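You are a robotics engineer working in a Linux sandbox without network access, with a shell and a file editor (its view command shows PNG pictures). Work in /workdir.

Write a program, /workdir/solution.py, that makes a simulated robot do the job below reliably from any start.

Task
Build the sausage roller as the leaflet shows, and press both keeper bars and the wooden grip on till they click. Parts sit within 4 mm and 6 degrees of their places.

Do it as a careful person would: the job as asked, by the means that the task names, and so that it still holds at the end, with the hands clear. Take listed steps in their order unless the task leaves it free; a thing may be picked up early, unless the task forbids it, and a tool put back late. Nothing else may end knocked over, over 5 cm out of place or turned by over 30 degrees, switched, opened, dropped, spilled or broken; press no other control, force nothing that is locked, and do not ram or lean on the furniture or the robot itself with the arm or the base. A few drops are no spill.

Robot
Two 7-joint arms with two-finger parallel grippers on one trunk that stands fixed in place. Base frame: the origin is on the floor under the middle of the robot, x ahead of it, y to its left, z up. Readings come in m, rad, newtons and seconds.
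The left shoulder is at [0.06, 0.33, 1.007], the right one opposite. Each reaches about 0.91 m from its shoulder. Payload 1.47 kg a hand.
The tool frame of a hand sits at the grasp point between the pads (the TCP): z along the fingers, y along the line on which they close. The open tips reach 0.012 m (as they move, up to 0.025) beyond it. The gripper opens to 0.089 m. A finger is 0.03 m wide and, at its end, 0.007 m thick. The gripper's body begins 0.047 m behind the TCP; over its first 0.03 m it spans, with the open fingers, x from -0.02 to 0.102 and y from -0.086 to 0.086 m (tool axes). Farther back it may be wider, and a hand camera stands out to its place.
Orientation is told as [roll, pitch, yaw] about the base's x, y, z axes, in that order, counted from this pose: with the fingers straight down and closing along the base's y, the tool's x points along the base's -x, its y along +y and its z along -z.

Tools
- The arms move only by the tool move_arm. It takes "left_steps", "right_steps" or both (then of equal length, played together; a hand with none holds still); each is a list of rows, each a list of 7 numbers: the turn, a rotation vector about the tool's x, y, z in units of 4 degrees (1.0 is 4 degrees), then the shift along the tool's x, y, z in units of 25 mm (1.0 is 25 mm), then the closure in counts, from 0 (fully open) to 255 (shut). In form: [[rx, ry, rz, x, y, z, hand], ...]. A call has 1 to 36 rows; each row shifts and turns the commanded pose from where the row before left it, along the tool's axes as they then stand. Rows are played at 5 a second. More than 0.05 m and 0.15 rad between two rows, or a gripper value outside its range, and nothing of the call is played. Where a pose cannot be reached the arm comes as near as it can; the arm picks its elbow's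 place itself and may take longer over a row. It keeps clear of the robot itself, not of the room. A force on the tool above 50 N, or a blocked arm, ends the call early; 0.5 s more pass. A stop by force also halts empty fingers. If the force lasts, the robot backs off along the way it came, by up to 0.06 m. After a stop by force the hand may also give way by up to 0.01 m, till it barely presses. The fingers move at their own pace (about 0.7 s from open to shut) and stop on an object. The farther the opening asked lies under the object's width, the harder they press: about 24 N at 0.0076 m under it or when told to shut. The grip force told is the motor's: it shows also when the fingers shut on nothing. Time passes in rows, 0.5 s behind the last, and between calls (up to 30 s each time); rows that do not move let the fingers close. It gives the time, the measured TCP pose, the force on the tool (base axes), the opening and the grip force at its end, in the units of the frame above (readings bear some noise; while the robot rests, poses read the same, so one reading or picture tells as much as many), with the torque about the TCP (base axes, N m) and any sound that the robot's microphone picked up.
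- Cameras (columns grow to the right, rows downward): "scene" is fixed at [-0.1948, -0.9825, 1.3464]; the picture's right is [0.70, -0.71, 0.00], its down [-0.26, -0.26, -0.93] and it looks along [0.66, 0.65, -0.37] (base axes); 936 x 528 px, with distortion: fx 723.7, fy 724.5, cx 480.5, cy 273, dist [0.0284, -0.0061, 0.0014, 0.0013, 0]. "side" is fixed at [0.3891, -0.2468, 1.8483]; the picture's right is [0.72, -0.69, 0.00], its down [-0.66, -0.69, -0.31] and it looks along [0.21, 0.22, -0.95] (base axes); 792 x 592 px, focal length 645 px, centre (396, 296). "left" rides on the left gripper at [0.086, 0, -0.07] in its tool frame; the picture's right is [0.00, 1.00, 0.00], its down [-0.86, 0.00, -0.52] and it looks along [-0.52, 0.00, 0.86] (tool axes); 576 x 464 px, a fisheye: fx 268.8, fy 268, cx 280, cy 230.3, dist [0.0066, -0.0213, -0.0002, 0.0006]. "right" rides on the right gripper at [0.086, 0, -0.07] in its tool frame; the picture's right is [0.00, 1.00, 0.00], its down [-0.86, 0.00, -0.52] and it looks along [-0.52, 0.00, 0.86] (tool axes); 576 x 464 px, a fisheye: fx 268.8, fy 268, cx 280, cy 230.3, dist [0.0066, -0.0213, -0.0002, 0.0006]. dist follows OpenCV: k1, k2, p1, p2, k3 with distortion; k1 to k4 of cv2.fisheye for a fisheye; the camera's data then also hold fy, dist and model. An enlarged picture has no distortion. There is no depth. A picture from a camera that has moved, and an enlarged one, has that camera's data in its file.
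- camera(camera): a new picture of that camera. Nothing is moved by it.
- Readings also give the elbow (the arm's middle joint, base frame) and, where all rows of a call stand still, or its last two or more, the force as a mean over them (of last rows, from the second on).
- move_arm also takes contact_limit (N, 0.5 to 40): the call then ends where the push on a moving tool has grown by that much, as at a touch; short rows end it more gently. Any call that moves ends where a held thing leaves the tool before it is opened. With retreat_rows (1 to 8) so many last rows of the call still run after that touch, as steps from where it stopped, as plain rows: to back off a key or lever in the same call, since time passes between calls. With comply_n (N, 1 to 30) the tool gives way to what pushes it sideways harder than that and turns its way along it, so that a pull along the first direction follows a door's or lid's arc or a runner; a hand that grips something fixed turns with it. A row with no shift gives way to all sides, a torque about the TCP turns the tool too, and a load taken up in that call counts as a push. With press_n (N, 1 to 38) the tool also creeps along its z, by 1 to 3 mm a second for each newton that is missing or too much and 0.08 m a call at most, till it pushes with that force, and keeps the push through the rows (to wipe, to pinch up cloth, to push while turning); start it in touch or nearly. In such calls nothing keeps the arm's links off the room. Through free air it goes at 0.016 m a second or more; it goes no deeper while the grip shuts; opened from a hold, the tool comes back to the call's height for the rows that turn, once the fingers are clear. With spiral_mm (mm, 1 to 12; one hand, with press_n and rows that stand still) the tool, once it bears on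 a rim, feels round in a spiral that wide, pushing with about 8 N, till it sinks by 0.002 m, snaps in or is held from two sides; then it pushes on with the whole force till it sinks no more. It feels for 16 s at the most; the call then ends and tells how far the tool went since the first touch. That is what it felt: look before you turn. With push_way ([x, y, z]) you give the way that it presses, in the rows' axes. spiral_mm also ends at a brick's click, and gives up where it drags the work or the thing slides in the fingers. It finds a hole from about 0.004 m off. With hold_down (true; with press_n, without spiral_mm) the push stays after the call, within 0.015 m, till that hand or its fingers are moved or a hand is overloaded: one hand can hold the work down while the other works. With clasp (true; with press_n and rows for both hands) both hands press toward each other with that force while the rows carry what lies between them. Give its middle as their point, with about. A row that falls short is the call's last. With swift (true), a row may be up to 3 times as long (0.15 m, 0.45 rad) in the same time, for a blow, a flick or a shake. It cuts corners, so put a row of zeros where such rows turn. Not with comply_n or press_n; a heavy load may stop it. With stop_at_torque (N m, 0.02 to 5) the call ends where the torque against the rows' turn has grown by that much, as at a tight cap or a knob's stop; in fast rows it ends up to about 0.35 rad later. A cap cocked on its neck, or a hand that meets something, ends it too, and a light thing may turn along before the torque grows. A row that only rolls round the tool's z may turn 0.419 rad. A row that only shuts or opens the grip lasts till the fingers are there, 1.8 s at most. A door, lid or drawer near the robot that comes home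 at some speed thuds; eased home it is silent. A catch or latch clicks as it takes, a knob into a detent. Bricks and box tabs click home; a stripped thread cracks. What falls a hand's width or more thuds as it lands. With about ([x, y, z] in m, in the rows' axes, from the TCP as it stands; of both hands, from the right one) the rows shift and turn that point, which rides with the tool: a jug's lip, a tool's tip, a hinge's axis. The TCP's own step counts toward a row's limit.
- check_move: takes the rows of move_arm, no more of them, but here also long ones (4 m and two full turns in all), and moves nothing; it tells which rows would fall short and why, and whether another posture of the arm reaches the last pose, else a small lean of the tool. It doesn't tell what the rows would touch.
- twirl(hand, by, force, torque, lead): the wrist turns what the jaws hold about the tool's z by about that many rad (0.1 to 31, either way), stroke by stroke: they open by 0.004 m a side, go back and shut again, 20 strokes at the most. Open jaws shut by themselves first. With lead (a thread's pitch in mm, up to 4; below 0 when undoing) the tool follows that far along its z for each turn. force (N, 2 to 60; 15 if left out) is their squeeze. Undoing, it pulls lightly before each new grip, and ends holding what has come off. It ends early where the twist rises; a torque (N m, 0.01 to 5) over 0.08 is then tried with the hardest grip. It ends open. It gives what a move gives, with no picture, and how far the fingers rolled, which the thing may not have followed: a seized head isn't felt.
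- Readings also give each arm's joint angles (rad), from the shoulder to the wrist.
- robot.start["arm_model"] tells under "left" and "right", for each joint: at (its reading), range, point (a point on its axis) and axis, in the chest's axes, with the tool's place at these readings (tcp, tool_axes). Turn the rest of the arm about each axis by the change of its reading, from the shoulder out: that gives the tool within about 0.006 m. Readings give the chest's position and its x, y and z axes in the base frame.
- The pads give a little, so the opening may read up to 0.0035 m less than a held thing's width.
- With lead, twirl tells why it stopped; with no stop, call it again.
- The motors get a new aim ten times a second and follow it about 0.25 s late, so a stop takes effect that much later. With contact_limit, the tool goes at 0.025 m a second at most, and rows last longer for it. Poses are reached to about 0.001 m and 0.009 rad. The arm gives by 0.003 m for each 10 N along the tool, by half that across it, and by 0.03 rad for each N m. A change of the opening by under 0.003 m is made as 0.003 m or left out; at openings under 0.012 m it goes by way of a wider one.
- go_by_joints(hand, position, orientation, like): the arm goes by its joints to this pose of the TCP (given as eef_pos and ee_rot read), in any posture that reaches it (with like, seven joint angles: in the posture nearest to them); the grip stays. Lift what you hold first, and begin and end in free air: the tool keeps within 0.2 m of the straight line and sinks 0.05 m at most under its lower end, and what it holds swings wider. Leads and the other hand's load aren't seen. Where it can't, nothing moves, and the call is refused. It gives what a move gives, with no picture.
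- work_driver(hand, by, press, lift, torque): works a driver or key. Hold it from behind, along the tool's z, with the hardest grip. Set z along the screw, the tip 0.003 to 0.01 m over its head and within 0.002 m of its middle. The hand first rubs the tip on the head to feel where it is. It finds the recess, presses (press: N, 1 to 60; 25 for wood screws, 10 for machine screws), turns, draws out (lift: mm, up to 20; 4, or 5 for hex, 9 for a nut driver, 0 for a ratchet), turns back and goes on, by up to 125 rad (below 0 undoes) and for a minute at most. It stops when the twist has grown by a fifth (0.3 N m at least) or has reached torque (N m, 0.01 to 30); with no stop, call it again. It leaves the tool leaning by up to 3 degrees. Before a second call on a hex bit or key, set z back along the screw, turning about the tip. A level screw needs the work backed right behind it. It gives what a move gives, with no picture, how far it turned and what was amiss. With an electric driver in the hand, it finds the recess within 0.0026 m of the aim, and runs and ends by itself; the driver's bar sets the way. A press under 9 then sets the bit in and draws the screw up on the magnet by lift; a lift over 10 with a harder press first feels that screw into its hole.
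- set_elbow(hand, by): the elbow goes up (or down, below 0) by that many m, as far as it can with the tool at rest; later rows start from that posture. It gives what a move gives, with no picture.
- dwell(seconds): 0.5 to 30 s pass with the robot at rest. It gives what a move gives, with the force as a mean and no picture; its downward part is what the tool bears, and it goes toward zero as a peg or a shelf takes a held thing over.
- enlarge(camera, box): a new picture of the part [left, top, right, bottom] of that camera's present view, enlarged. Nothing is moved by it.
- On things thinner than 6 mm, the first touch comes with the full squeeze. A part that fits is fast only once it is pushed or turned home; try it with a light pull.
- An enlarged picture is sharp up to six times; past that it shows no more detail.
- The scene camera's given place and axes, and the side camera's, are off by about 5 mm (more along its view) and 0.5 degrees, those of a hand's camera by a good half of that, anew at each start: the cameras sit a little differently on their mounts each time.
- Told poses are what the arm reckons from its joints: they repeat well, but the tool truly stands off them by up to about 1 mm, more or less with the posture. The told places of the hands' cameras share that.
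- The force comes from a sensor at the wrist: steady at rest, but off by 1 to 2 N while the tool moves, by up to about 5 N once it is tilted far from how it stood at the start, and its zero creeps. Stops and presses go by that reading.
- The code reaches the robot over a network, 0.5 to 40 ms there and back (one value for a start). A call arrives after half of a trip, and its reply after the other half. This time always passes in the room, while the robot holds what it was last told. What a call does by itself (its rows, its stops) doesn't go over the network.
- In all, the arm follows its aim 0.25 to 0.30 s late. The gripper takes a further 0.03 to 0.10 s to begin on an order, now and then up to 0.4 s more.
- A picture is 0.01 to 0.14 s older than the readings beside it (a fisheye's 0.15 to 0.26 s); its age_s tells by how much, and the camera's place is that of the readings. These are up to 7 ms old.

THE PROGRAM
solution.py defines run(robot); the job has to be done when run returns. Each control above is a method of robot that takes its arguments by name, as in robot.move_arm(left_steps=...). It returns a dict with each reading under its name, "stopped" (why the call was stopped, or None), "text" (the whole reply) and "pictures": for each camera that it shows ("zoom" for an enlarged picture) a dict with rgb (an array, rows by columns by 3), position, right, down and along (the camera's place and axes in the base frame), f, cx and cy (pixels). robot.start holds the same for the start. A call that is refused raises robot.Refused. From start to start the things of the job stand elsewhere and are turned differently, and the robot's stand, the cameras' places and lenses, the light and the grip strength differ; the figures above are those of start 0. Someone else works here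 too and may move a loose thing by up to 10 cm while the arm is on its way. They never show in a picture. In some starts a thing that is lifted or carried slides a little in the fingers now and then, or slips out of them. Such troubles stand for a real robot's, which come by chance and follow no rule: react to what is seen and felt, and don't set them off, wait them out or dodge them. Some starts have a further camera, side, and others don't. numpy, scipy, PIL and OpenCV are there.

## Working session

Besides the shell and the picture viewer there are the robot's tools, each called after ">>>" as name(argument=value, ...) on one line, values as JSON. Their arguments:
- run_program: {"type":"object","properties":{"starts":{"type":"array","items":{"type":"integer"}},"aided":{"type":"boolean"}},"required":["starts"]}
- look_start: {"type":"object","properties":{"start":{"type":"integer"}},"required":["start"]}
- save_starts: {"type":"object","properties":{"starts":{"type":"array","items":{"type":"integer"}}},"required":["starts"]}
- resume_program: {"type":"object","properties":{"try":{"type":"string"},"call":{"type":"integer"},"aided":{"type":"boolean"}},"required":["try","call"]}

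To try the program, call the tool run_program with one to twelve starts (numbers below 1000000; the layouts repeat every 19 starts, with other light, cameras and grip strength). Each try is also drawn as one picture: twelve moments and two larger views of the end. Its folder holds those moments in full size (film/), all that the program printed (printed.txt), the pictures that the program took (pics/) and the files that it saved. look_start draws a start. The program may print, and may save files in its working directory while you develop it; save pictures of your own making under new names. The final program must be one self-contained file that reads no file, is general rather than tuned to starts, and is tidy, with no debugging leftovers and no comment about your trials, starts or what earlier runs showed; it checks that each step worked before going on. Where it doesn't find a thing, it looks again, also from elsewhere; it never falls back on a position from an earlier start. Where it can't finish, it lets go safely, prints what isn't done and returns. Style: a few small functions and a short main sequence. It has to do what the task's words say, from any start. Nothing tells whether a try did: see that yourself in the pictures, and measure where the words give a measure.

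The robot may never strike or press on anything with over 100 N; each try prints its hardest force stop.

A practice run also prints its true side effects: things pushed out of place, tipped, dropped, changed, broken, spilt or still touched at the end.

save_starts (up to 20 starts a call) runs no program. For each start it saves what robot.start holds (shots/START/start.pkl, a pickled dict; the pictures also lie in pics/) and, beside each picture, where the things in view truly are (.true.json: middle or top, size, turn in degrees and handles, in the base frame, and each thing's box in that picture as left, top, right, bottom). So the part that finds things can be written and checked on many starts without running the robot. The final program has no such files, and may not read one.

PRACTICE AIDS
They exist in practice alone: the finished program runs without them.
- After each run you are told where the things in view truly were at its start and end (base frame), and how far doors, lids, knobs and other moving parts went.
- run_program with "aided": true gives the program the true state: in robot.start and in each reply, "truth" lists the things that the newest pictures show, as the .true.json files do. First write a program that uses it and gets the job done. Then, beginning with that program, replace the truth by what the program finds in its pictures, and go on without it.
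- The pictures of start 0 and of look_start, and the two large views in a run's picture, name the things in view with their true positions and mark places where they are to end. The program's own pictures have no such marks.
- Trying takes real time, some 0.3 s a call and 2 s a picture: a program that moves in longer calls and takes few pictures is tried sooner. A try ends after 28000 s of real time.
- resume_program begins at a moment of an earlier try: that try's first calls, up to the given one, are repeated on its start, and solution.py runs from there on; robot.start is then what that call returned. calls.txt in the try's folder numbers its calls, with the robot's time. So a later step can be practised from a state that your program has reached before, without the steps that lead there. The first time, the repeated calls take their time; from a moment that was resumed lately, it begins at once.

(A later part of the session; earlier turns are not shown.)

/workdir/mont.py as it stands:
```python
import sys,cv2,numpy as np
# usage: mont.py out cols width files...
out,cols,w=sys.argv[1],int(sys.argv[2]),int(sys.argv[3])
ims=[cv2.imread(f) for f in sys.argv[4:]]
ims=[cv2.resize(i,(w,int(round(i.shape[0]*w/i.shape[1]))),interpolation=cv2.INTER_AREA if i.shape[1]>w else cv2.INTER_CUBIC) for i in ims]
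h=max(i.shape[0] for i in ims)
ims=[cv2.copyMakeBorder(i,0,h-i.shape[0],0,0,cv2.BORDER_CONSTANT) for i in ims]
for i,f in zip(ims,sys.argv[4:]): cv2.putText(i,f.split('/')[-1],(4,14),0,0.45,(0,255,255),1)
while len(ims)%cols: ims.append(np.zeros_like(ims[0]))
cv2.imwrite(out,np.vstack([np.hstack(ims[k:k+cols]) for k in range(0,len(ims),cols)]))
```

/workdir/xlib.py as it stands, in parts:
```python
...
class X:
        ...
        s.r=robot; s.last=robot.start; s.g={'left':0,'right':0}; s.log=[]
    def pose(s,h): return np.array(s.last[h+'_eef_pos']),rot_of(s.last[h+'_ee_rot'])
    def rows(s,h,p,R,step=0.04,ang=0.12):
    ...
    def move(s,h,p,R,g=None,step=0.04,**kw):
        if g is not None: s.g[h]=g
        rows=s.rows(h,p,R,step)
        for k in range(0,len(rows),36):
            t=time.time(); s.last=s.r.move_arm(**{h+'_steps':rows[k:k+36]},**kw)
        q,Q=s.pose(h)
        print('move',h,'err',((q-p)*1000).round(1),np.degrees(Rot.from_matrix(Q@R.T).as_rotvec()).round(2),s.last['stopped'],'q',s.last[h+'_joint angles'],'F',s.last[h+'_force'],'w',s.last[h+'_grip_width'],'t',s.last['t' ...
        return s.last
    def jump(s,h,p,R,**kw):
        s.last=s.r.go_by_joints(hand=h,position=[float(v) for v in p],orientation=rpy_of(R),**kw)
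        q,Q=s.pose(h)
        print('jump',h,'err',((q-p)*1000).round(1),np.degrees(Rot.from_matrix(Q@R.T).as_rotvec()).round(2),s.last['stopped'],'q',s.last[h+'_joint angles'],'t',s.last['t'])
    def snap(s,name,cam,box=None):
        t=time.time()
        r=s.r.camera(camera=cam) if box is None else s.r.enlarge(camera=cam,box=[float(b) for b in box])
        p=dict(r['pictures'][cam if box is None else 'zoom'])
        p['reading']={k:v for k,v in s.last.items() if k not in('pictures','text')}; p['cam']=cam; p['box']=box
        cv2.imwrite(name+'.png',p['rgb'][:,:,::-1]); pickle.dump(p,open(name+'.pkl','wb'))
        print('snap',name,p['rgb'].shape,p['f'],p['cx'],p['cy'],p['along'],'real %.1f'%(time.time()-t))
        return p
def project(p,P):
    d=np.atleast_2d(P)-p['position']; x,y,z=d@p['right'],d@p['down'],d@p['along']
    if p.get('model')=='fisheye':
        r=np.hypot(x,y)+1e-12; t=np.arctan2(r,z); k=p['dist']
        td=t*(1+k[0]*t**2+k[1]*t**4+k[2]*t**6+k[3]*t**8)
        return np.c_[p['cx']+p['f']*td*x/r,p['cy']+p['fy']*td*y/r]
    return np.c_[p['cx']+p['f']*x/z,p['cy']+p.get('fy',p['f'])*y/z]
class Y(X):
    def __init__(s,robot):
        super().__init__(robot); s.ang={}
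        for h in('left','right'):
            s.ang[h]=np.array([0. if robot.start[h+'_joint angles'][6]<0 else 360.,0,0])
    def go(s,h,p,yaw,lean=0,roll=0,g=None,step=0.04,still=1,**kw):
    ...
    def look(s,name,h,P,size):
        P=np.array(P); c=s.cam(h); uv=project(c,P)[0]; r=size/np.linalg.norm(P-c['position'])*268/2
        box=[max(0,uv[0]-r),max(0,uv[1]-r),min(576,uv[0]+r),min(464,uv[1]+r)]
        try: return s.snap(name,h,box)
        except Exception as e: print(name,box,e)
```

>>> run_program(starts=[5], aided=true)

```text
start 5: the program crashed; ended at 53 s after 65 calls; force stops 0; side effects: none; picture: runs/006_start5/film.png
truly, at the start (base frame, m): sausage roller frame middle [0.714, 0.001, 0.767], turned 84.0 degrees; notched side rail middle [0.701, 0.389, 0.764], turned 4.0 degrees; notched side rail middle [0.704, 0.344, 0.764], turned 4.0 degrees; steel roller middle [0.607, -0.276, 0.755], turned -92.0 degrees; steel roller middle [0.659, -0.277, 0.755], turned -92.0 degrees; steel roller middle [0.711, -0.279, 0.755], turned -92.0 degrees; steel roller middle [0.763, -0.281, 0.755], turned -92.0 degrees; steel roller middle [0.815, -0.283, 0.755], turned -92.0 degrees; black keeper bar middle [0.707, 0.299, 0.751], turned -86.0 degrees; black keeper bar middle [0.71, 0.254, 0.751], turned -86.0 degrees; wooden roller grip middle [0.605, 0.206, 0.758], turned 33.0 degrees
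truly, at the end (base frame, m): sausage roller frame middle [0.714, 0.001, 0.767], turned 84.0 degrees; notched side rail middle [0.701, 0.389, 0.764], turned 4.0 degrees; notched side rail middle [0.704, 0.344, 0.764], turned 4.0 degrees; steel roller middle [0.607, -0.276, 0.755], turned -92.0 degrees; steel roller middle [0.659, -0.277, 0.755], turned -92.0 degrees; steel roller middle [0.711, -0.279, 0.755], turned -92.0 degrees; steel roller middle [0.763, -0.281, 0.755], turned -92.0 degrees; steel roller middle [0.815, -0.283, 0.755], turned -92.0 degrees; black keeper bar middle [0.707, 0.299, 0.751], turned -86.0 degrees; black keeper bar middle [0.71, 0.254, 0.751], turned -86.0 degrees; wooden roller grip middle [0.605, 0.206, 0.758], turned 33.0 degrees; roller rail tray middle [0.707, 0.296, 0.751], turned -86.0 degrees; roller tray middle [0.711, -0.279, 0.747], turned -92.0 degrees
railend (576, 576, 3) 621.1 872.5 453.2 [ 0.003   0.5137 -0.858 ] real 1.5
snap t3_bar (576, 576, 3) 333.8 715.7 715.7 [ 0.003   0.5137 -0.858 ] real 1.3
go left err [-0.5  0.3 -0.4] [ 0.26  0.01 -0.31] None q [-0.075, 0.51, 0.309, 1.789, -0.201, 0.874, -0.726] F [0.1, 0.2, 0.0] w 0.0889 t 35.7 real 2.0
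snap t4_full (464, 576, 3) 268.8 280.0 230.3 [-0.2557  0.4533 -0.8539] real 2.0
snap t4_wide (576, 576, 3) 232.0 497.3 78.4 [-0.2557  0.4533 -0.8539] real 1.2
snap t4_grip (576, 576, 3) 984.1 156.2 327.6 [-0.2557  0.4533 -0.8539] real 1.1
go left err [ 0.2 -0.2 -0.8] [-0.3  -0.06  0.09] None q [0.195, 0.442, 0.033, 1.869, -0.012, 0.829, 0.812] F [0.0, -0.1, 0.0] w 0.0889 t 39.6 real 3.1
snap t5_full (464, 576, 3) 268.8 280.0 230.3 [-0.4316 -0.2861 -0.8555] real 1.7
snap t5_wide (576, 576, 3) 231.0 495.2 495.2 [-0.4316 -0.2861 -0.8555] real 1.2
snap t5_grip (576, 576, 3) 1003.7 279.4 322.2 [-0.4316 -0.2861 -0.8555] real 1.1
go left err [ 0.5 -0.1 -1.1] [ 0.09 -0.14  0.4 ] None q [-0.274, 0.513, 0.565, 1.857, -0.356, 0.871, -2.094] F [0.0, 0.3, 0.1] w 0.0889 t 45.8 real 5.1
snap t6_full (464, 576, 3) 268.8 280.0 230.3 [ 0.4338  0.2882 -0.8537] real 2.5
snap t6_wide (576, 576, 3) 462.3 137.9 -63.5 [ 0.4338  0.2882 -0.8537] real 1.3
snap t6_grip (576, 576, 3) 1035.1 298.4 269.6 [ 0.4338  0.2882 -0.8536] real 1.3
go left err [ 0.6 -0.4  1.3] [ 0.17  0.23 -0.22] None q [-0.532, 0.073, 0.408, 1.861, -0.035, 1.216, -1.688] F [-0.2, -0.1, -0.1] w 0.0889 t 48.3 real 2.5
go right err [ -88.6 -192.3   62.9] [-1.1000e-01  8.0000e-02  1.1107e+02] None q [0.459, 1.564, -2.243, 1.7, 1.461, 2.232, 3.061] F [-0.2, 0.0, 0.2] w 0.0889 t 52.8 real 4.5
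Traceback (most recent call last):
  File "solution.py", line 30, in run
    x.go('right',pos,yaw,lean,still=3)
    ~~~~^^^^^^^^^^^^^^^^^^^^^^^^^^^^^^
  File "/workdir/xlib.py", line 62, in go
    for k in range(0,len(rows),36): s.last=s.r.move_arm(**{h+'_steps':rows[k:k+36]},**kw)
                                           ~~~~~~~~~~~~^^^^^^^^^^^^^^^^^^^^^^^^^^^^^^^^^^
Refused: row 1 steps farther than a row can; nothing moved
```

```bash
cd /workdir; F=$(ls -d runs/*_start5 | tail -1); grep '^go' $F/printed.txt | cut -c1-140; rm tmp/a.png;  python3 mont.py tmp/a.png 4 400 $F/f3_{full,p1,tab}.png $F/t0_{rail,railend}.png $F/t1_{full,railend}.png $F/t2_{full,bar}.png $F/t{4,5,6}_grip.png $F/r1_{full,e1}.png $F/g200_{own,scene}.png
```

```text
go left err [ 0.9 -0.3 -0.4] [0.11 0.09 0.05] None q [0.583, 0.337, -0.234, 1.714, 0.016, 0.939, 0.36] F [0.4, 0.1, -0.4] w 0.0889 t 6.0 rea
go left err [-1.   0.3  0.2] [-0.14 -0.27  0.03] None q [0.609, 0.684, -0.225, 1.552, 0.04, 0.585, 0.325] F [0.6, 0.7, -0.5] w 0.0889 t 8.0 
go left err [ 0.  -0.1  0.3] [0.21 0.05 0.1 ] None q [0.803, 0.881, -0.276, 1.246, -0.03, 0.661, 0.581] F [0.8, 0.7, -0.9] w 0.0889 t 10.4 r
go left err [ 0.9  0.1 -0.1] [-0.07  0.11 -0.02] None q [0.162, 0.77, 0.356, 1.333, -0.005, 0.967, -1.159] F [0.3, 0.1, -0.1] w 0.0889 t 14.
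go left err [-0.5  0.2  0.2] [-0.06 -0.17 -0.02] None q [0.26, 0.384, -0.038, 1.676, 0.017, 1.079, 0.218] F [0.0, 0.0, -0.1] w 0.0889 t 18.5
go left err [ 0.3 -0.3 -0.9] [ 0.23  0.11 -0.01] None q [0.215, 0.723, -0.321, 1.386, 0.236, 1.073, 1.426] F [-0.1, 0.2, 0.0] w 0.0889 t 22.
go left err [0.  0.5 0.3] [-0.27 -0.02  0.12] None q [-0.002, 0.511, -0.021, 1.855, -0.007, 0.426, 0.059] F [0.4, 0.5, -0.4] w 0.0889 t 26.6
go left err [ 0.  -0.2 -0.2] [0.15 0.13 0.05] None q [0.19, 0.623, -0.073, 1.733, -0.072, 0.447, 0.269] F [0.5, 0.6, -0.3] w 0.0889 t 28.6 r
go left err [ 0.5 -0.2  0.1] [-0.29 -0.11 -0.22] None q [-0.363, 0.688, 0.347, 1.51, -0.257, 0.988, -1.522] F [-0.1, 0.1, 0.1] w 0.0889 t 33
go left err [-0.5  0.3 -0.4] [ 0.26  0.01 -0.31] None q [-0.075, 0.51, 0.309, 1.789, -0.201, 0.874, -0.726] F [0.1, 0.2, 0.0] w 0.0889 t 35.
go left err [ 0.2 -0.2 -0.8] [-0.3  -0.06  0.09] None q [0.195, 0.442, 0.033, 1.869, -0.012, 0.829, 0.812] F [0.0, -0.1, 0.0] w 0.0889 t 39.
go left err [ 0.5 -0.1 -1.1] [ 0.09 -0.14  0.4 ] None q [-0.274, 0.513, 0.565, 1.857, -0.356, 0.871, -2.094] F [0.0, 0.3, 0.1] w 0.0889 t 45
go left err [ 0.6 -0.4  1.3] [ 0.17  0.23 -0.22] None q [-0.532, 0.073, 0.408, 1.861, -0.035, 1.216, -1.688] F [-0.2, -0.1, -0.1] w 0.0889 t
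go right err [ -88.6 -192.3   62.9] [-1.1000e-01  8.0000e-02  1.1107e+02] None q [0.459, 1.564, -2.243, 1.7, 1.461, 2.232, 3.061] F [-0.2, 0[ WARN:0@0.120] global loadsave.cpp:275 findDecoder imread_('runs/006_start5/r1_full.png'): can't open/read file: check file path/integrity
[ WARN:0@0.121] global loadsave.cpp:275 findDecoder imread_('runs/006_start5/r1_e1.png'): can't open/read file: check file path/integrity
[ WARN:0@0.121] global loadsave.cpp:275 findDecoder imread_('runs/006_start5/g200_own.png'): can't open/read file: check file path/integrity
[ WARN:0@0.121] global loadsave.cpp:275 findDecoder imread_('runs/006_start5/g200_scene.png'): can't open/read file: check file path/integrity
Traceback (most recent call last):
  File "/workdir/mont.py", line 5, in <module>
    ims=[cv2.resize(i,(w,int(round(i.shape[0]*w/i.shape[1]))),interpolation=cv2.INTER_AREA if i.shape[1]>w else cv2.INTER_CUBIC) for i in ims]
                                   ^^^^^^^
AttributeError: 'NoneType' object has no attribute 'shape'
```

```bash
cd /workdir; sed -i "s/0. if robot.start\[h+'_joint angles'\]\[6\]<0 else 360./0. if robot.start[h+'_joint angles'][6]*robot.start['arm_model'][h]['axis'][6][2]<0 else 360./" xlib.py; cat > solution.py <<'E'
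import sys; sys.path.insert(0,'/workdir')
from xlib import *
def run(robot):
    x=Y(robot)
    x.go('right',[0.6,-0.35,0.95],180,0)
    for k,(pos,yaw,lean) in enumerate([([0.65,-0.28,0.90],180,0),([0.66,-0.277,0.82],268,10),([0.62,-0.277,0.82],180,0)]):
        x.go('right',pos,yaw,lean,still=3)
        x.snap(f'r{k}_full','right')
        x.look(f'r{k}_wide','right',[0.68,-0.28,0.755],0.2)
        x.look(f'r{k}_e0','right',[0.66,-0.20,0.755],0.06)
        x.look(f'r{k}_e1','right',[0.66,-0.355,0.755],0.06)
    x.go('right',[0.55,-0.45,0.95],180,0)
    for g in (0,128,200,255):
        x.go('right',[0.55,-0.45,0.95],140,0,g=g,still=5)
        x.snap(f'g{g}_own','right',[170,230,400,420])
        p=robot.start['pictures']['scene']; uv=project(p,[0.55,-0.45,0.99])[0]
        x.snap(f'g{g}_scene','scene',[uv[0]-130,uv[1]-100,uv[0]+130,uv[1]+100])
    x.go('right',[0.55,-0.45,0.95],50,0,still=5)
    x.snap(f'gs_scene','scene',[uv[0]-130,uv[1]-100,uv[0]+130,uv[1]+100])
E
```

```text
(no output)
```

>>> run_program(starts=[5], aided=true)

```text
start 5: the program ran to its end; ended at 30 s after 31 calls; force stops 0; side effects: none; picture: runs/007_start5/film.png
truly, at the start (base frame, m): sausage roller frame middle [0.714, 0.001, 0.767], turned 84.0 degrees; notched side rail middle [0.701, 0.389, 0.764], turned 4.0 degrees; notched side rail middle [0.704, 0.344, 0.764], turned 4.0 degrees; steel roller middle [0.607, -0.276, 0.755], turned -92.0 degrees; steel roller middle [0.659, -0.277, 0.755], turned -92.0 degrees; steel roller middle [0.711, -0.279, 0.755], turned -92.0 degrees; steel roller middle [0.763, -0.281, 0.755], turned -92.0 degrees; steel roller middle [0.815, -0.283, 0.755], turned -92.0 degrees; black keeper bar middle [0.707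, 0.299, 0.751], turned -86.0 degrees; black keeper bar middle [0.71, 0.254, 0.751], turned -86.0 degrees; wooden roller grip middle [0.605, 0.206, 0.758], turned 33.0 degrees
truly, at the end (base frame, m): sausage roller frame middle [0.714, 0.001, 0.767], turned 84.0 degrees; notched side rail middle [0.701, 0.389, 0.764], turned 4.0 degrees; notched side rail middle [0.704, 0.344, 0.764], turned 4.0 degrees; steel roller middle [0.607, -0.276, 0.755], turned -92.0 degrees; steel roller middle [0.659, -0.277, 0.755], turned -92.0 degrees; steel roller middle [0.711, -0.279, 0.755], turned -92.0 degrees; steel roller middle [0.763, -0.281, 0.755], turned -92.0 degrees; steel roller middle [0.815, -0.283, 0.755], turned -92.0 degrees; black keeper bar middle [0.707, 0.299, 0.751], turned -86.0 degrees; black keeper bar middle [0.71, 0.254, 0.751], turned -86.0 degrees; wooden roller grip middle [0.605, 0.206, 0.758], turned 33.0 degrees; roller tray middle [0.711, -0.279, 0.747], turned -92.0 degrees
, 0.309, 1.662, -0.007, 0.873, -1.496] F [0.0, 0.0, 0.0] w 0.0889 t 11.6 real 3.4
snap r1_full (464, 576, 3) 268.8 280.0 230.3 [-0.0123 -0.3613 -0.9323] real 2.0
snap r1_wide (576, 576, 3) 320.1 205.1 222.0 [-0.0123 -0.3613 -0.9323] real 1.1
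snap r1_e0 (576, 576, 3) 1154.5 311.0 808.5 [-0.0124 -0.3613 -0.9323] real 0.8
snap r1_e1 (576, 576, 3) 1643.5 258.4 -470.1 [-0.0124 -0.3613 -0.9323] real 0.8
go right err [-0.1  0.1 -0.1] [-0.11 -0.17  0.21] None q [0.141, 0.48, -0.051, 1.838, 0.03, 0.82, 0.073] F [0.0, -0.1, 0.1] w 0.0889 t 15.7 real 3.2
snap r2_full (464, 576, 3) 268.8 280.0 230.3 [-0.514  -0.0028 -0.8578] real 1.4
snap r2_wide (576, 576, 3) 134.3 287.8 287.8 [-0.514  -0.0028 -0.8578] real 1.1
snap r2_e0 (576, 576, 3) 1048.2 916.1 551.6 [-0.5139 -0.0028 -0.8578] real 0.8
snap r2_e1 (576, 576, 3) 1049.1 -348.0 548.2 [-0.5139 -0.0028 -0.8579] real 0.8
go right err [0.1 0.2 0.7] [ 0.23  0.23 -0.26] None q [-0.082, 0.134, -0.168, 1.929, 0.028, 1.084, -0.255] F [0.1, 0.1, 0.1] w 0.0889 t 17.9 real 1.4
go right err [-0.1  0.1 -0.1] [-0.2  -0.06  0.09] None q [-0.044, 0.131, -0.204, 1.937, 0.026, 1.073, 0.438] F [0.0, 0.4, 0.4] w 0.0889 t 20.7 real 2.6
snap g0_own (576, 576, 3) 507.3 272.8 47.8 [-0.395   0.3296 -0.8575] real 1.2
snap g0_scene (526, 936, 3) 1905.2 171.9 305.7 [ 0.5447  0.8021 -0.2448] real 1.4
go right err [-0.1  0.1 -0.1] [-0.2  -0.06  0.09] None q [-0.044, 0.131, -0.204, 1.937, 0.026, 1.073, 0.438] F [-0.1, 0.1, 0.4] w 0.0449 t 22.6 real 1.6
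snap g128_own (576, 576, 3) 507.3 272.8 47.8 [-0.3951  0.3296 -0.8575] real 1.5
snap g128_scene (526, 936, 3) 1905.2 171.9 305.7 [ 0.5447  0.8021 -0.2448] real 1.4
go right err [ 0.   0.  -0.1] [ 0.49 -0.04  0.09] None q [-0.049, 0.136, -0.206, 1.93, 0.04, 1.082, 0.426] F [0.0, 0.2, 0.3] w 0.0195 t 24.5 real 1.5
snap g200_own (576, 576, 3) 507.3 272.8 47.8 [-0.3969  0.3398 -0.8526] real 2.0
snap g200_scene (526, 936, 3) 1905.2 171.9 305.7 [ 0.5447  0.8021 -0.2448] real 1.1
go right err [-0.1  0.1 -0.1] [-0.24 -0.1  -0.43] None q [-0.044, 0.131, -0.206, 1.937, 0.028, 1.073, 0.447] F [0.0, 0.2, 0.4] w 0.0 t 26.4 real 1.5
snap g255_own (576, 576, 3) 507.3 272.8 47.8 [-0.3917  0.333  -0.8577] real 1.2
snap g255_scene (526, 936, 3) 1905.2 171.9 305.7 [ 0.5447  0.8021 -0.2448] real 1.0
go right err [-0.1  0.   0.4] [0.11 0.13 0.19] None q [0.04, 0.138, -0.295, 1.93, 0.045, 1.084, 1.991] F [0.1, 0.2, 0.2] w 0.0 t 30.4 real 3.2
snap gs_scene (526, 936, 3) 1905.2 171.9 305.7 [ 0.5447  0.8021 -0.2448] real 1.9
```

```bash
cd /workdir; F=runs/006_start5; G=runs/007_start5; grep '^go' $G/printed.txt | cut -c1-140; python3 mont.py tmp/a.png 4 400 $F/f3_{full,p1,tab}.png $F/t0_{rail,railend}.png $F/t1_{full,railend}.png $F/t2_{full,bar}.png $F/t{4,5,6}_grip.png $G/r1_{full,e1}.png $G/g200_{own,scene}.png
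```

```text
go right err [ 1.  -0.1  1.7] [-0.23 -0.    0.09] None q [0.024, 0.25, -0.066, 1.773, 0.016, 1.119, -0.049] F [0.3, 0.2, 0.5] w 0.0889 t 5.6
go right err [ 0.1  0.  -0.6] [ 0.29 -0.   -0.02] None q [0.101, 0.468, -0.023, 1.611, 0.019, 1.063, 0.072] F [-0.1, 0.0, 0.1] w 0.0889 t 7.
go right err [-0.4 -0.1  0.1] [-0.09  0.   -0.07] None q [-0.222, 0.618, 0.309, 1.662, -0.007, 0.873, -1.496] F [0.0, 0.0, 0.0] w 0.0889 t 1
go right err [-0.1  0.1 -0.1] [-0.11 -0.17  0.21] None q [0.141, 0.48, -0.051, 1.838, 0.03, 0.82, 0.073] F [0.0, -0.1, 0.1] w 0.0889 t 15.7 
go right err [0.1 0.2 0.7] [ 0.23  0.23 -0.26] None q [-0.082, 0.134, -0.168, 1.929, 0.028, 1.084, -0.255] F [0.1, 0.1, 0.1] w 0.0889 t 17.9
go right err [-0.1  0.1 -0.1] [-0.2  -0.06  0.09] None q [-0.044, 0.131, -0.204, 1.937, 0.026, 1.073, 0.438] F [0.0, 0.4, 0.4] w 0.0889 t 20
go right err [-0.1  0.1 -0.1] [-0.2  -0.06  0.09] None q [-0.044, 0.131, -0.204, 1.937, 0.026, 1.073, 0.438] F [-0.1, 0.1, 0.4] w 0.0449 t 2
go right err [ 0.   0.  -0.1] [ 0.49 -0.04  0.09] None q [-0.049, 0.136, -0.206, 1.93, 0.04, 1.082, 0.426] F [0.0, 0.2, 0.3] w 0.0195 t 24.5
go right err [-0.1  0.1 -0.1] [-0.24 -0.1  -0.43] None q [-0.044, 0.131, -0.206, 1.937, 0.028, 1.073, 0.447] F [0.0, 0.2, 0.4] w 0.0 t 26.4 
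go right err [-0.1  0.   0.4] [0.11 0.13 0.19] None q [0.04, 0.138, -0.295, 1.93, 0.045, 1.084, 1.991] F [0.1, 0.2, 0.2] w 0.0 t 30.4 real 3
```

View /workdir/tmp/a.png

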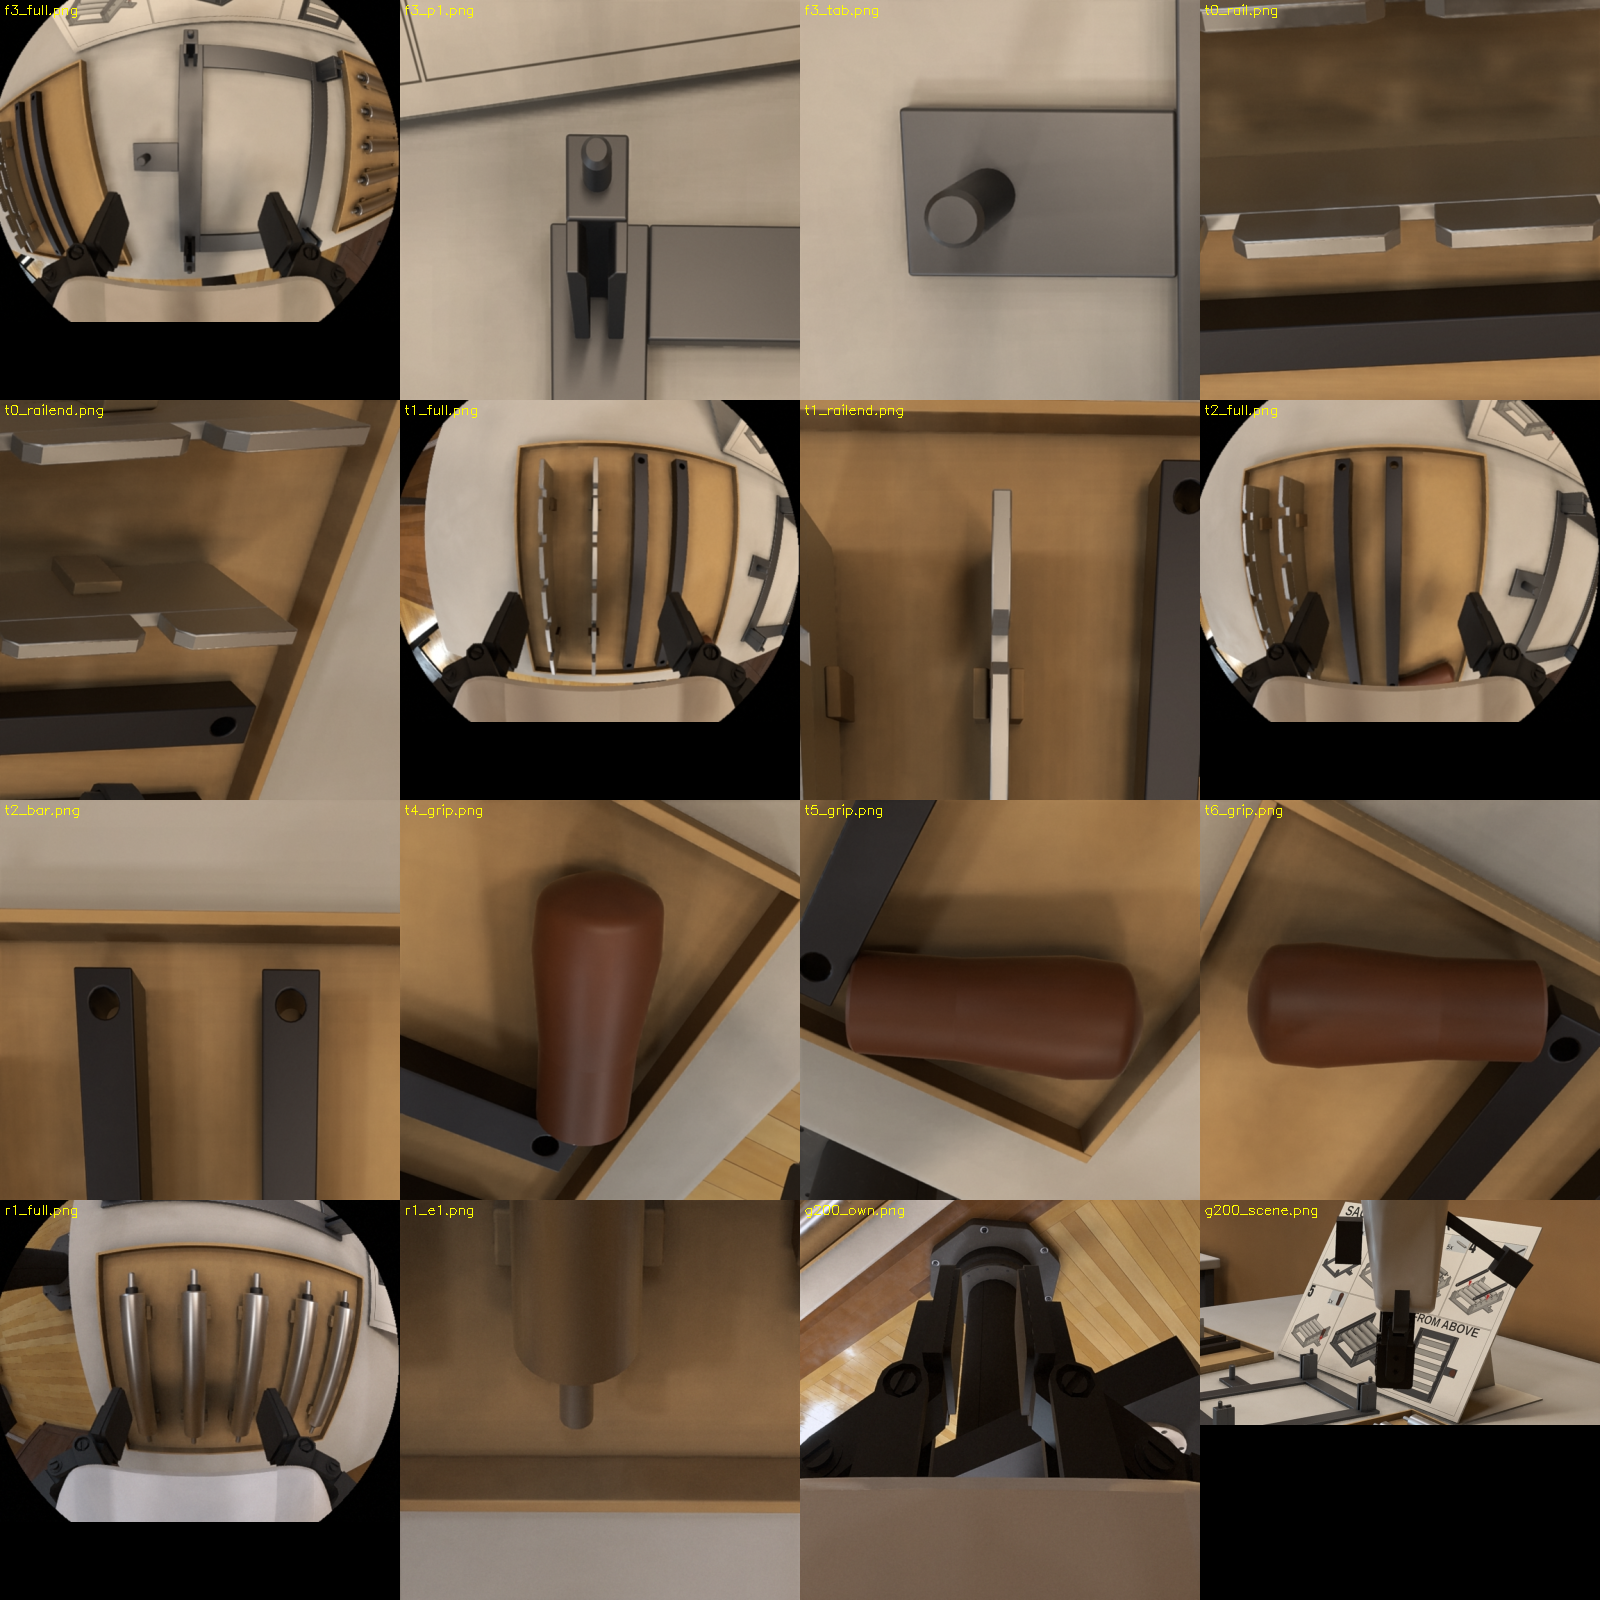

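```bash
cd /workdir
cat > eng.py <<'E'
import cv2
import numpy as np
from scipy.spatial.transform import Rotation

X, Y, Z = np.eye(3)


def turn(vector):
    """Rotation matrix of a rotation vector in degrees."""
    return Rotation.from_rotvec(vector, degrees=True).as_matrix()


def pose(at=(0, 0, 0), axes=np.eye(3)):
    T = np.eye(4)
    T[:3, :3], T[:3, 3] = axes, at
    return T


def twist(step):
    """Pose of six numbers: a shift and a rotation vector."""
    return pose(step[:3], turn(step[3:]))


def untwist(T):
    return np.r_[T[:3, 3], Rotation.from_matrix(T[:3, :3]).as_rotvec(degrees=True)]


def carry(T, points):
    return np.asarray(points, float) @ T[:3, :3].T + T[:3, 3]


inv, norm = np.linalg.inv, np.linalg.norm


class Shape:
    """A rigid thing: the edges that a picture shows of it and the solids that hide things."""

    def __init__(self):
        self.edges, self.cones, self.solids = [], [], []

    def line(self, a, b, count=None):
        a, b = np.array(a, float), np.array(b, float)
        count = count or int(np.clip(norm(b - a) / 2, 4, 30))
        along = np.linspace(0, 1, 2 * count + 1)[1::2, None]
        self.edges.append(np.c_[a + along * (b - a), np.tile((b - a) / norm(b - a), (count, 1))])

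    def ring(self, centre, axis, radius, count=16):
        u, v = np.roll(axis, 1), np.roll(axis, 2)
        angle = np.linspace(0, 2 * np.pi, count, endpoint=False)[:, None]
        self.edges.append(np.c_[centre + radius * (np.cos(angle) * u + np.sin(angle) * v),
                                np.cos(angle) * v - np.sin(angle) * u])

    def solid(self, low, high, axis=None):
        low, high = np.array(low, float), np.array(high, float)
        self.solids.append(((low + high) / 2, abs(high - low) / 2, axis))

    def lathe(self, origin, axis, profile, count=4):
        """A turned body; profile lists (place along the axis, radius)."""
        for (s0, r0), (s1, r1) in zip(profile, profile[1:]):
            for k in np.linspace(0, 1, 2 * count + 1)[1::2]:
                self.cones.append([*(origin + (s0 + k * (s1 - s0)) * axis), *axis, r0 + k * (r1 - r0),
                                   (r1 - r0) / (s1 - s0)])
            across = min(r0, r1) * (1 - abs(axis))
            self.solid(origin + s0 * axis - across, origin + s1 * axis + across, axis)

    def outline(self, eye):
        """Edge points and their directions, with the silhouettes of round parts as seen from eye."""
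        rows = list(self.edges)
        if self.cones:
            cones = np.array(self.cones)
            centre, axis, radius, slope = cones[:, :3], cones[:, 3:6], cones[:, 6:7], cones[:, 7:]
            height = ((eye - centre) * axis).sum(1, keepdims=True)
            out = eye - centre - height * axis
            far = norm(out, axis=1, keepdims=True)
            cos = np.clip((radius + slope * height) / far, -1, 1)
            for side in (-1, 1):
                ray = (cos * out + side * np.sqrt(1 - cos ** 2) * np.cross(axis, out)) / far
                rows.append(np.c_[centre + radius * ray, axis + slope * ray])
        rows = np.vstack(rows)
        return rows[:, :3], rows[:, 3:]

    def hides(self, eye, points, margin=-0.15):
        """Which of the points (own axes) lie behind one of the solids."""
        hidden = np.zeros(len(points), bool)
        ray = eye - points + 1e-9
        for centre, half, axis in self.solids:
            start, half = points - centre, half + margin
            ends = np.sort([(-half - start) / ray, (half - start) / ray], axis=0)
            enter, leave = ends[0].max(1), ends[1].min(1)
            if axis is not None:
                p, d = start * (1 - abs(axis)), ray * (1 - abs(axis))
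                a, b = (d * d).sum(1), (p * d).sum(1)
                root = np.sqrt(np.maximum(b * b - a * ((p * p).sum(1) - (half * (1 - abs(axis))).max() ** 2), 0))
                enter, leave = np.maximum(enter, (-b - root) / a), np.minimum(leave, (-b + root) / a)
            hidden |= np.maximum(enter, 0) < np.minimum(leave, 1)
        return hidden


class View:
    """A picture and its camera."""

    def __init__(self, picture, mount=np.eye(4)):
        self.data = picture
        axes = np.array([picture["right"], picture["down"], picture["along"]]).T
        self.told = pose(1000 * np.array(picture["position"]), Rotation.from_matrix(axes).as_matrix())
        self.T = self.told @ mount
        self.image = cv2.GaussianBlur(np.log(picture["rgb"].astype(np.float32) + 20), (0, 0), 0.8)

    def pixels(self, points):
        x, y, z = np.moveaxis(carry(inv(self.T), points), -1, 0)
        c = self.data
        if c.get("model") == "fisheye":
            off = np.hypot(x, y) + 1e-9
            angle = np.arctan2(off, z)
            scale = angle * np.polyval([*c["dist"][::-1], 1], np.minimum(angle, 1.3) ** 2) / off
        else:
            scale = 1 / np.maximum(z, 1e-3)
        return np.stack([c["cx"] + c["f"] * scale * x, c["cy"] + c.get("fy", c["f"]) * scale * y], -1)

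    def inside(self, uv):
        height, width = self.image.shape[:2]
        ok = (uv.min(-1) > 3) & (uv[..., 0] < width - 4) & (uv[..., 1] < height - 4)
        if self.data.get("model") == "fisheye":
            ok &= norm(uv - [self.data["cx"], self.data["cy"]], axis=-1) < 1.03 * self.data["f"]
        return ok

    def sample(self, uv):
        uv = uv.astype(np.float32)
        return cv2.remap(self.image, uv[..., 0], uv[..., 1], cv2.INTER_LINEAR, borderMode=cv2.BORDER_REPLICATE)


def visible_edges(view, shape, T, others):
    """Indices, own points, pixels, picture normals and pixels per mm of the edge points in sight."""
    eye = view.T[:3, 3]
    own_eye = carry(inv(T), eye)
    points, ways = shape.outline(own_eye)
    world = carry(T, points)
    uv = view.pixels(world)
    along = view.pixels(carry(T, points + 0.1 * ways)) - uv
    scale = norm(view.pixels(world + 0.1 * view.T[:3, 0]) - uv, axis=1) * 10
    ok = view.inside(uv) & (norm(along, axis=1) * 10 > 0.25 * scale)
    ok[ok] = ~shape.hides(own_eye, points[ok])
    for other, at in others:
        ok[ok] = ~other.hides(carry(inv(at), eye), carry(inv(at), world[ok]), 0.5)
    normal = along[ok, ::-1] * [1, -1] / norm(along[ok], axis=1, keepdims=True)
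    return np.flatnonzero(ok), points[ok], uv[ok], normal, scale[ok]


def edge_offsets(view, uv, normal, reach):
    """For each point the way to the likeliest edge along its normal, within reach pixels, and its contrast."""
    steps = np.linspace(-1, 1, 25)
    across = uv[:, None] + (reach[:, None] * steps)[..., None] * normal[:, None]
    side = (normal[:, ::-1] * [1, -1])[:, None]
    gap = np.maximum(reach / 12, 0.75)[:, None, None] * normal[:, None]
    slope = sum(view.sample(across + k * side + gap) - view.sample(across + k * side - gap) for k in (-2, 0, 2))
    strength = norm(slope, axis=2) / 3
    peak = (strength[:, 1:-1] >= strength[:, :-2]) & (strength[:, 1:-1] > strength[:, 2:])
    best = (peak * strength[:, 1:-1] * np.exp(-2 * steps[1:-1] ** 2)).argmax(1) + 1
    before, top, after = (strength[np.arange(len(uv)), best + k] for k in (-1, 0, 1))
    fine = np.clip(0.5 * (before - after) / np.minimum(before - 2 * top + after, -1e-6), -0.5, 0.5)
    return (steps[best] + fine / 12) * reach, top * peak.any(1)
E
cat > geo.py <<'E'
from eng import *
import pickle,glob
np.set_printoptions(suppress=True,linewidth=160,precision=2)
def hand_shape(w):
    s=Shape()
    s.solid([-24,-42,-150],[24,42,-44])
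    for k in(-1,1):
        s.solid([-16,k*w/2,-25],[16,k*(w/2+8),26-13*(w/89)**2]); s.solid([-16,k*w/2,-60],[16,k*(w/2+14),12-13*(w/89)**2]); s.solid([-20,k*w/2,-70],[20,k*(w/2+40),-15-13*(w/89)**2])
    return s
def toolpose(p):
    r=p['reading']; h=p['cam']
    return pose(np.array(r[h+'_eef_pos'])*1000,Rotation.from_euler('xyz',r[h+'_ee_rot']).as_matrix()@np.diag([-1.,1,-1])),r[h+'_grip_width']*1000
def load(f):
    p=pickle.load(open(f,'rb')); v=View(p); v.name=f; T,w=toolpose(p); v.occ=[(hand_shape(w),T)]; v.group=f.split('/')[1][:3]+f.split('/')[-1].split('_')[0]; return v
def draw(v,items,out=None,s=2):
    im=cv2.resize(v.data['rgb'][:,:,::-1],None,fx=s,fy=s,interpolation=cv2.INTER_CUBIC)
    for sh,T in items:
        _,_,uv,_,_=visible_edges(v,sh,T,getattr(v,'occ',[]))
        for u in uv: cv2.circle(im,(int((u[0]+.5)*s*16-8),int((u[1]+.5)*s*16-8)),24,(0,255,0),-1,cv2.LINE_AA,4)
    if out: cv2.imwrite(out,im)
    return im
def bundle(views,make,P,sig,T0,Tsig,mount0=np.zeros(6),msig=[3,3,3,.3,.3,.3],reaches=(6,4,3,2,1.5,1,1,.7,.7),fixed_until=3,gsig=[.5,.5,.5,.1,.1,.1]):
    names=list(P); groups=sorted({v.group for v in views}); n=len(names)
    x=np.zeros(n+12+6*len(groups)); prior=np.r_[[sig.get(k,2) for k in names],Tsig,msig,np.tile(gsig,len(groups))]
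    def state(x):
        return make({k:P[k]+x[i] for i,k in enumerate(names)}),T0@twist(x[n:n+6])
    def cam(v,x):
        g=groups.index(v.group); return v.told@twist(mount0+x[n+6:n+12])@twist(x[n+12+6*g:n+18+6*g])
    for it,reach in enumerate(reaches):
        sh,T=state(x); H=np.diag(1/prior**2); g=-x/prior**2
        if it<fixed_until: H[:n,:n]+=np.eye(n)*1e6
        pert=[state(x+np.eye(len(x))[i]*1e-3) for i in range(n+6)]; res=[]
        for v in views:
            v.T=cam(v,x); idx,pts,uv,nm,sc=visible_edges(v,sh,T,v.occ)
            if len(idx)<5: continue
            rp=np.maximum(reach*sc,2.0); d,st=edge_offsets(v,uv,nm,rp)
            J=np.zeros((len(idx),len(x))); eye=carry(inv(T),v.T[:3,3])
            for i,(s2,T2) in enumerate(pert): J[:,i]=((v.pixels(carry(T2,s2.outline(eye)[0][idx]))-uv)*nm).sum(1)/1e-3
            gi=groups.index(v.group)
            for i in [*range(n+6,n+12),*range(n+12+6*gi,n+18+6*gi)]:
                v.T=cam(v,x+np.eye(len(x))[i]*1e-3); J[:,i]=((v.pixels(carry(T,pts))-uv)*nm).sum(1)/1e-3
            v.T=cam(v,x)
            w=np.minimum(st/0.08,1)**2*np.clip(1-(d/rp)**2,0,1)**2/((0.4*sc)**2+1)
            H+=(J*w[:,None]).T@J; g+=J.T@(w*d); res.append((d/sc)[st>0.05])
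        x+=np.linalg.solve(H,g); res=np.concatenate(res)
    print('median res mm',np.median(abs(res)),len(res))
    sh,T=state(x); C=np.sqrt(np.diag(inv(H)))
    for v in views: v.T=cam(v,x)
    print({k:(round(float(P[k]+x[i]),2),round(float(C[i]),2)) for i,k in enumerate(names)})
    print('pose',untwist(T),'mount',mount0+x[n+6:n+12]); print('groups',x[n+12:].reshape(-1,6))
    return sh,T,mount0+x[n+6:n+12]
E
cat > g_frame.py <<'E'
from geo import *
def make(p):
    s=Shape(); globals().update(p)
    for i in(-1,1):
        s.solid([i*xi,-L,0],[i*xo,L,t]); s.solid([-xi,i*yi,0],[xi,i*L,t])
        for z in(0,t):
            s.line([i*xi,-yi,z],[i*xi,yi,z],30); s.line([-xi,i*yi,z],[xi,i*yi,z],20); s.line([-xo,i*L,z],[xo,i*L,z],20)
            s.line([i*xo,20,z],[i*xo,L,z],15); s.line([i*xo,-20,z],[i*xo,-L,z],15)
            s.line([xo,i*tw,z],[tx,i*tw,z],10)
        for j in(-1,1):
            s.solid([i*(a-pw),j*p0,t],[i*(a+pw),j*p1,ph])
            for k in(-1,1):
                s.line([i*a+k*pw,j*p0,ph],[i*a+k*pw,j*p1,ph],6)
                s.line([i*a+k*pw,j*p1,t],[i*a+k*pw,j*p1,ph],10)
                s.solid([i*a+k*ji,j*j0,t],[i*a+k*jo,j*p0,jh-2])
                s.line([i*a+k*jo,j*j0,t],[i*a+k*jo,j*j0,jh],10); s.line([i*a+k*ji,j*j0,t],[i*a+k*ji,j*j0,jc],10)
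                s.line([i*a+k*jo,j*j0,jh],[i*a+k*jo,j*p0,jh],5); s.line([i*a+k*jm,j*j0,jh],[i*a+k*jm,j*p0,jh],5)
                s.line([i*a+k*jm,j*j0,jh],[i*a+k*jo,j*j0,jh],2); s.line([i*a+k*jm,j*j0,jh],[i*a+k*ji,j*j0,jc],2)
            for y in(p0,p1): s.line([i*a-pw,j*y,ph],[i*a+pw,j*y,ph],5)
            o=np.array([i*a,j*py,0]); s.lathe(o,Z,[(ph,pr),(pc,pr),(pt,pr2)],3); s.ring(o+pt*Z,Z,pr2,12)
    s.solid([xo,-tw,0],[tx,tw,t])
    for z in(0,t): s.line([tx,-tw,z],[tx,tw,z],8)
    o=np.array([gx,0,0]); s.lathe(o,Z,[(t,gr),(gc,gr),(gt,gr2)],5); s.ring(o+gt*Z,Z,gr2,16); s.ring(o+t*Z,Z,gr,16)
    return s
P=dict(xi=68,xo=95,L=128,yi=98,t=6,tw=16,tx=146,a=81,pw=6.5,p0=110,p1=127,ph=46,ji=2.5,jo=6.5,j0=100,jh=46,jc=43,jm=4,py=119,pr=3.2,pc=52,pt=54,pr2=2,gx=132,gr=5,gc=25,gt=26,gr2=4)
if __name__=='__main__':
    fs=[f for f in sorted(glob.glob('runs/004*/f[012]_*.pkl')+glob.glob('runs/006*/f*.pkl'))]
    V=[load(f) for f in fs]
    T0=pose([711.3,-24.4,740],turn([0,0,84]))
    sh,T,m=bundle(V,make,P,{},T0,[5,5,.01,.01,.01,1],reaches=(6,5,4,3,3,2.5,2,2,1.5,1.5,1,1,1,.7,.7,.7))
    sel=['004_start5/f1_p0','004_start5/f2_p1','006_start5/f3_p1','006_start5/f3_tab','006_start5/f5_p0','006_start5/f3_wide']
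    for i,n in enumerate(sel): draw([v for v in V if n in v.name][0],[(sh,T)],f'tmp/o{i}.png',1)
E
time python3 g_frame.py && python3 mont.py tmp/a.png 3 530 tmp/o[0-5].png
```

```text
median res mm 0.18671277470681752 11417
{'xi': (69.15, 0.2), 'xo': (95.09, 0.27), 'L': (128.16, 0.37), 'yi': (100.37, 0.29), 't': (4.39, 0.07), 'tw': (15.93, 0.05), 'tx': (146.13, 0.42), 'a': (82.21, 0.23), 'pw': (6.35, 0.03), 'p0': (110.28, 0.32), 'p1': (126.04, 0.36), 'ph': (44.42, 0.15), 'ji': (2.33, 0.02), 'jo': (6.41, 0.02), 'j0': (100.44, 0.29), 'jh': (44.52, 0.15), 'jc': (42.03, 0.22), 'jm': (3.78, 0.03), 'py': (118.32, 0.34), 'pr': (2.89, 0.03), 'pc': (50.61, 1.12), 'pt': (52.71, 0.17), 'pr2': (3.0, 0.03), 'gx': (130.41, 0.37), 'gr': (4.77, 0.04), 'gc': (27.72, 0.2), 'gt': (28.57, 0.14), 'gr2': (4.0, 0.04)}
pose [711.58 -24.72 740.     0.    -0.    83.74] mount [-0.06 -0.55  0.94  0.    0.36 -0.03]
groups [[-0.    0.02 -0.22 -0.08  0.03  0.01]
 [ 0.17 -0.11 -0.05  0.01 -0.01  0.  ]
 [-0.02  0.08 -0.08  0.04 -0.01 -0.04]
 [-0.25 -0.13  0.1  -0.08  0.05  0.01]
 [ 0.13  0.13  0.22  0.03 -0.01  0.01]
 [-0.04 -0.    0.04  0.07 -0.01  0.  ]]
real	0m13.857s
user	0m25.587s
sys	0m0.388s
```

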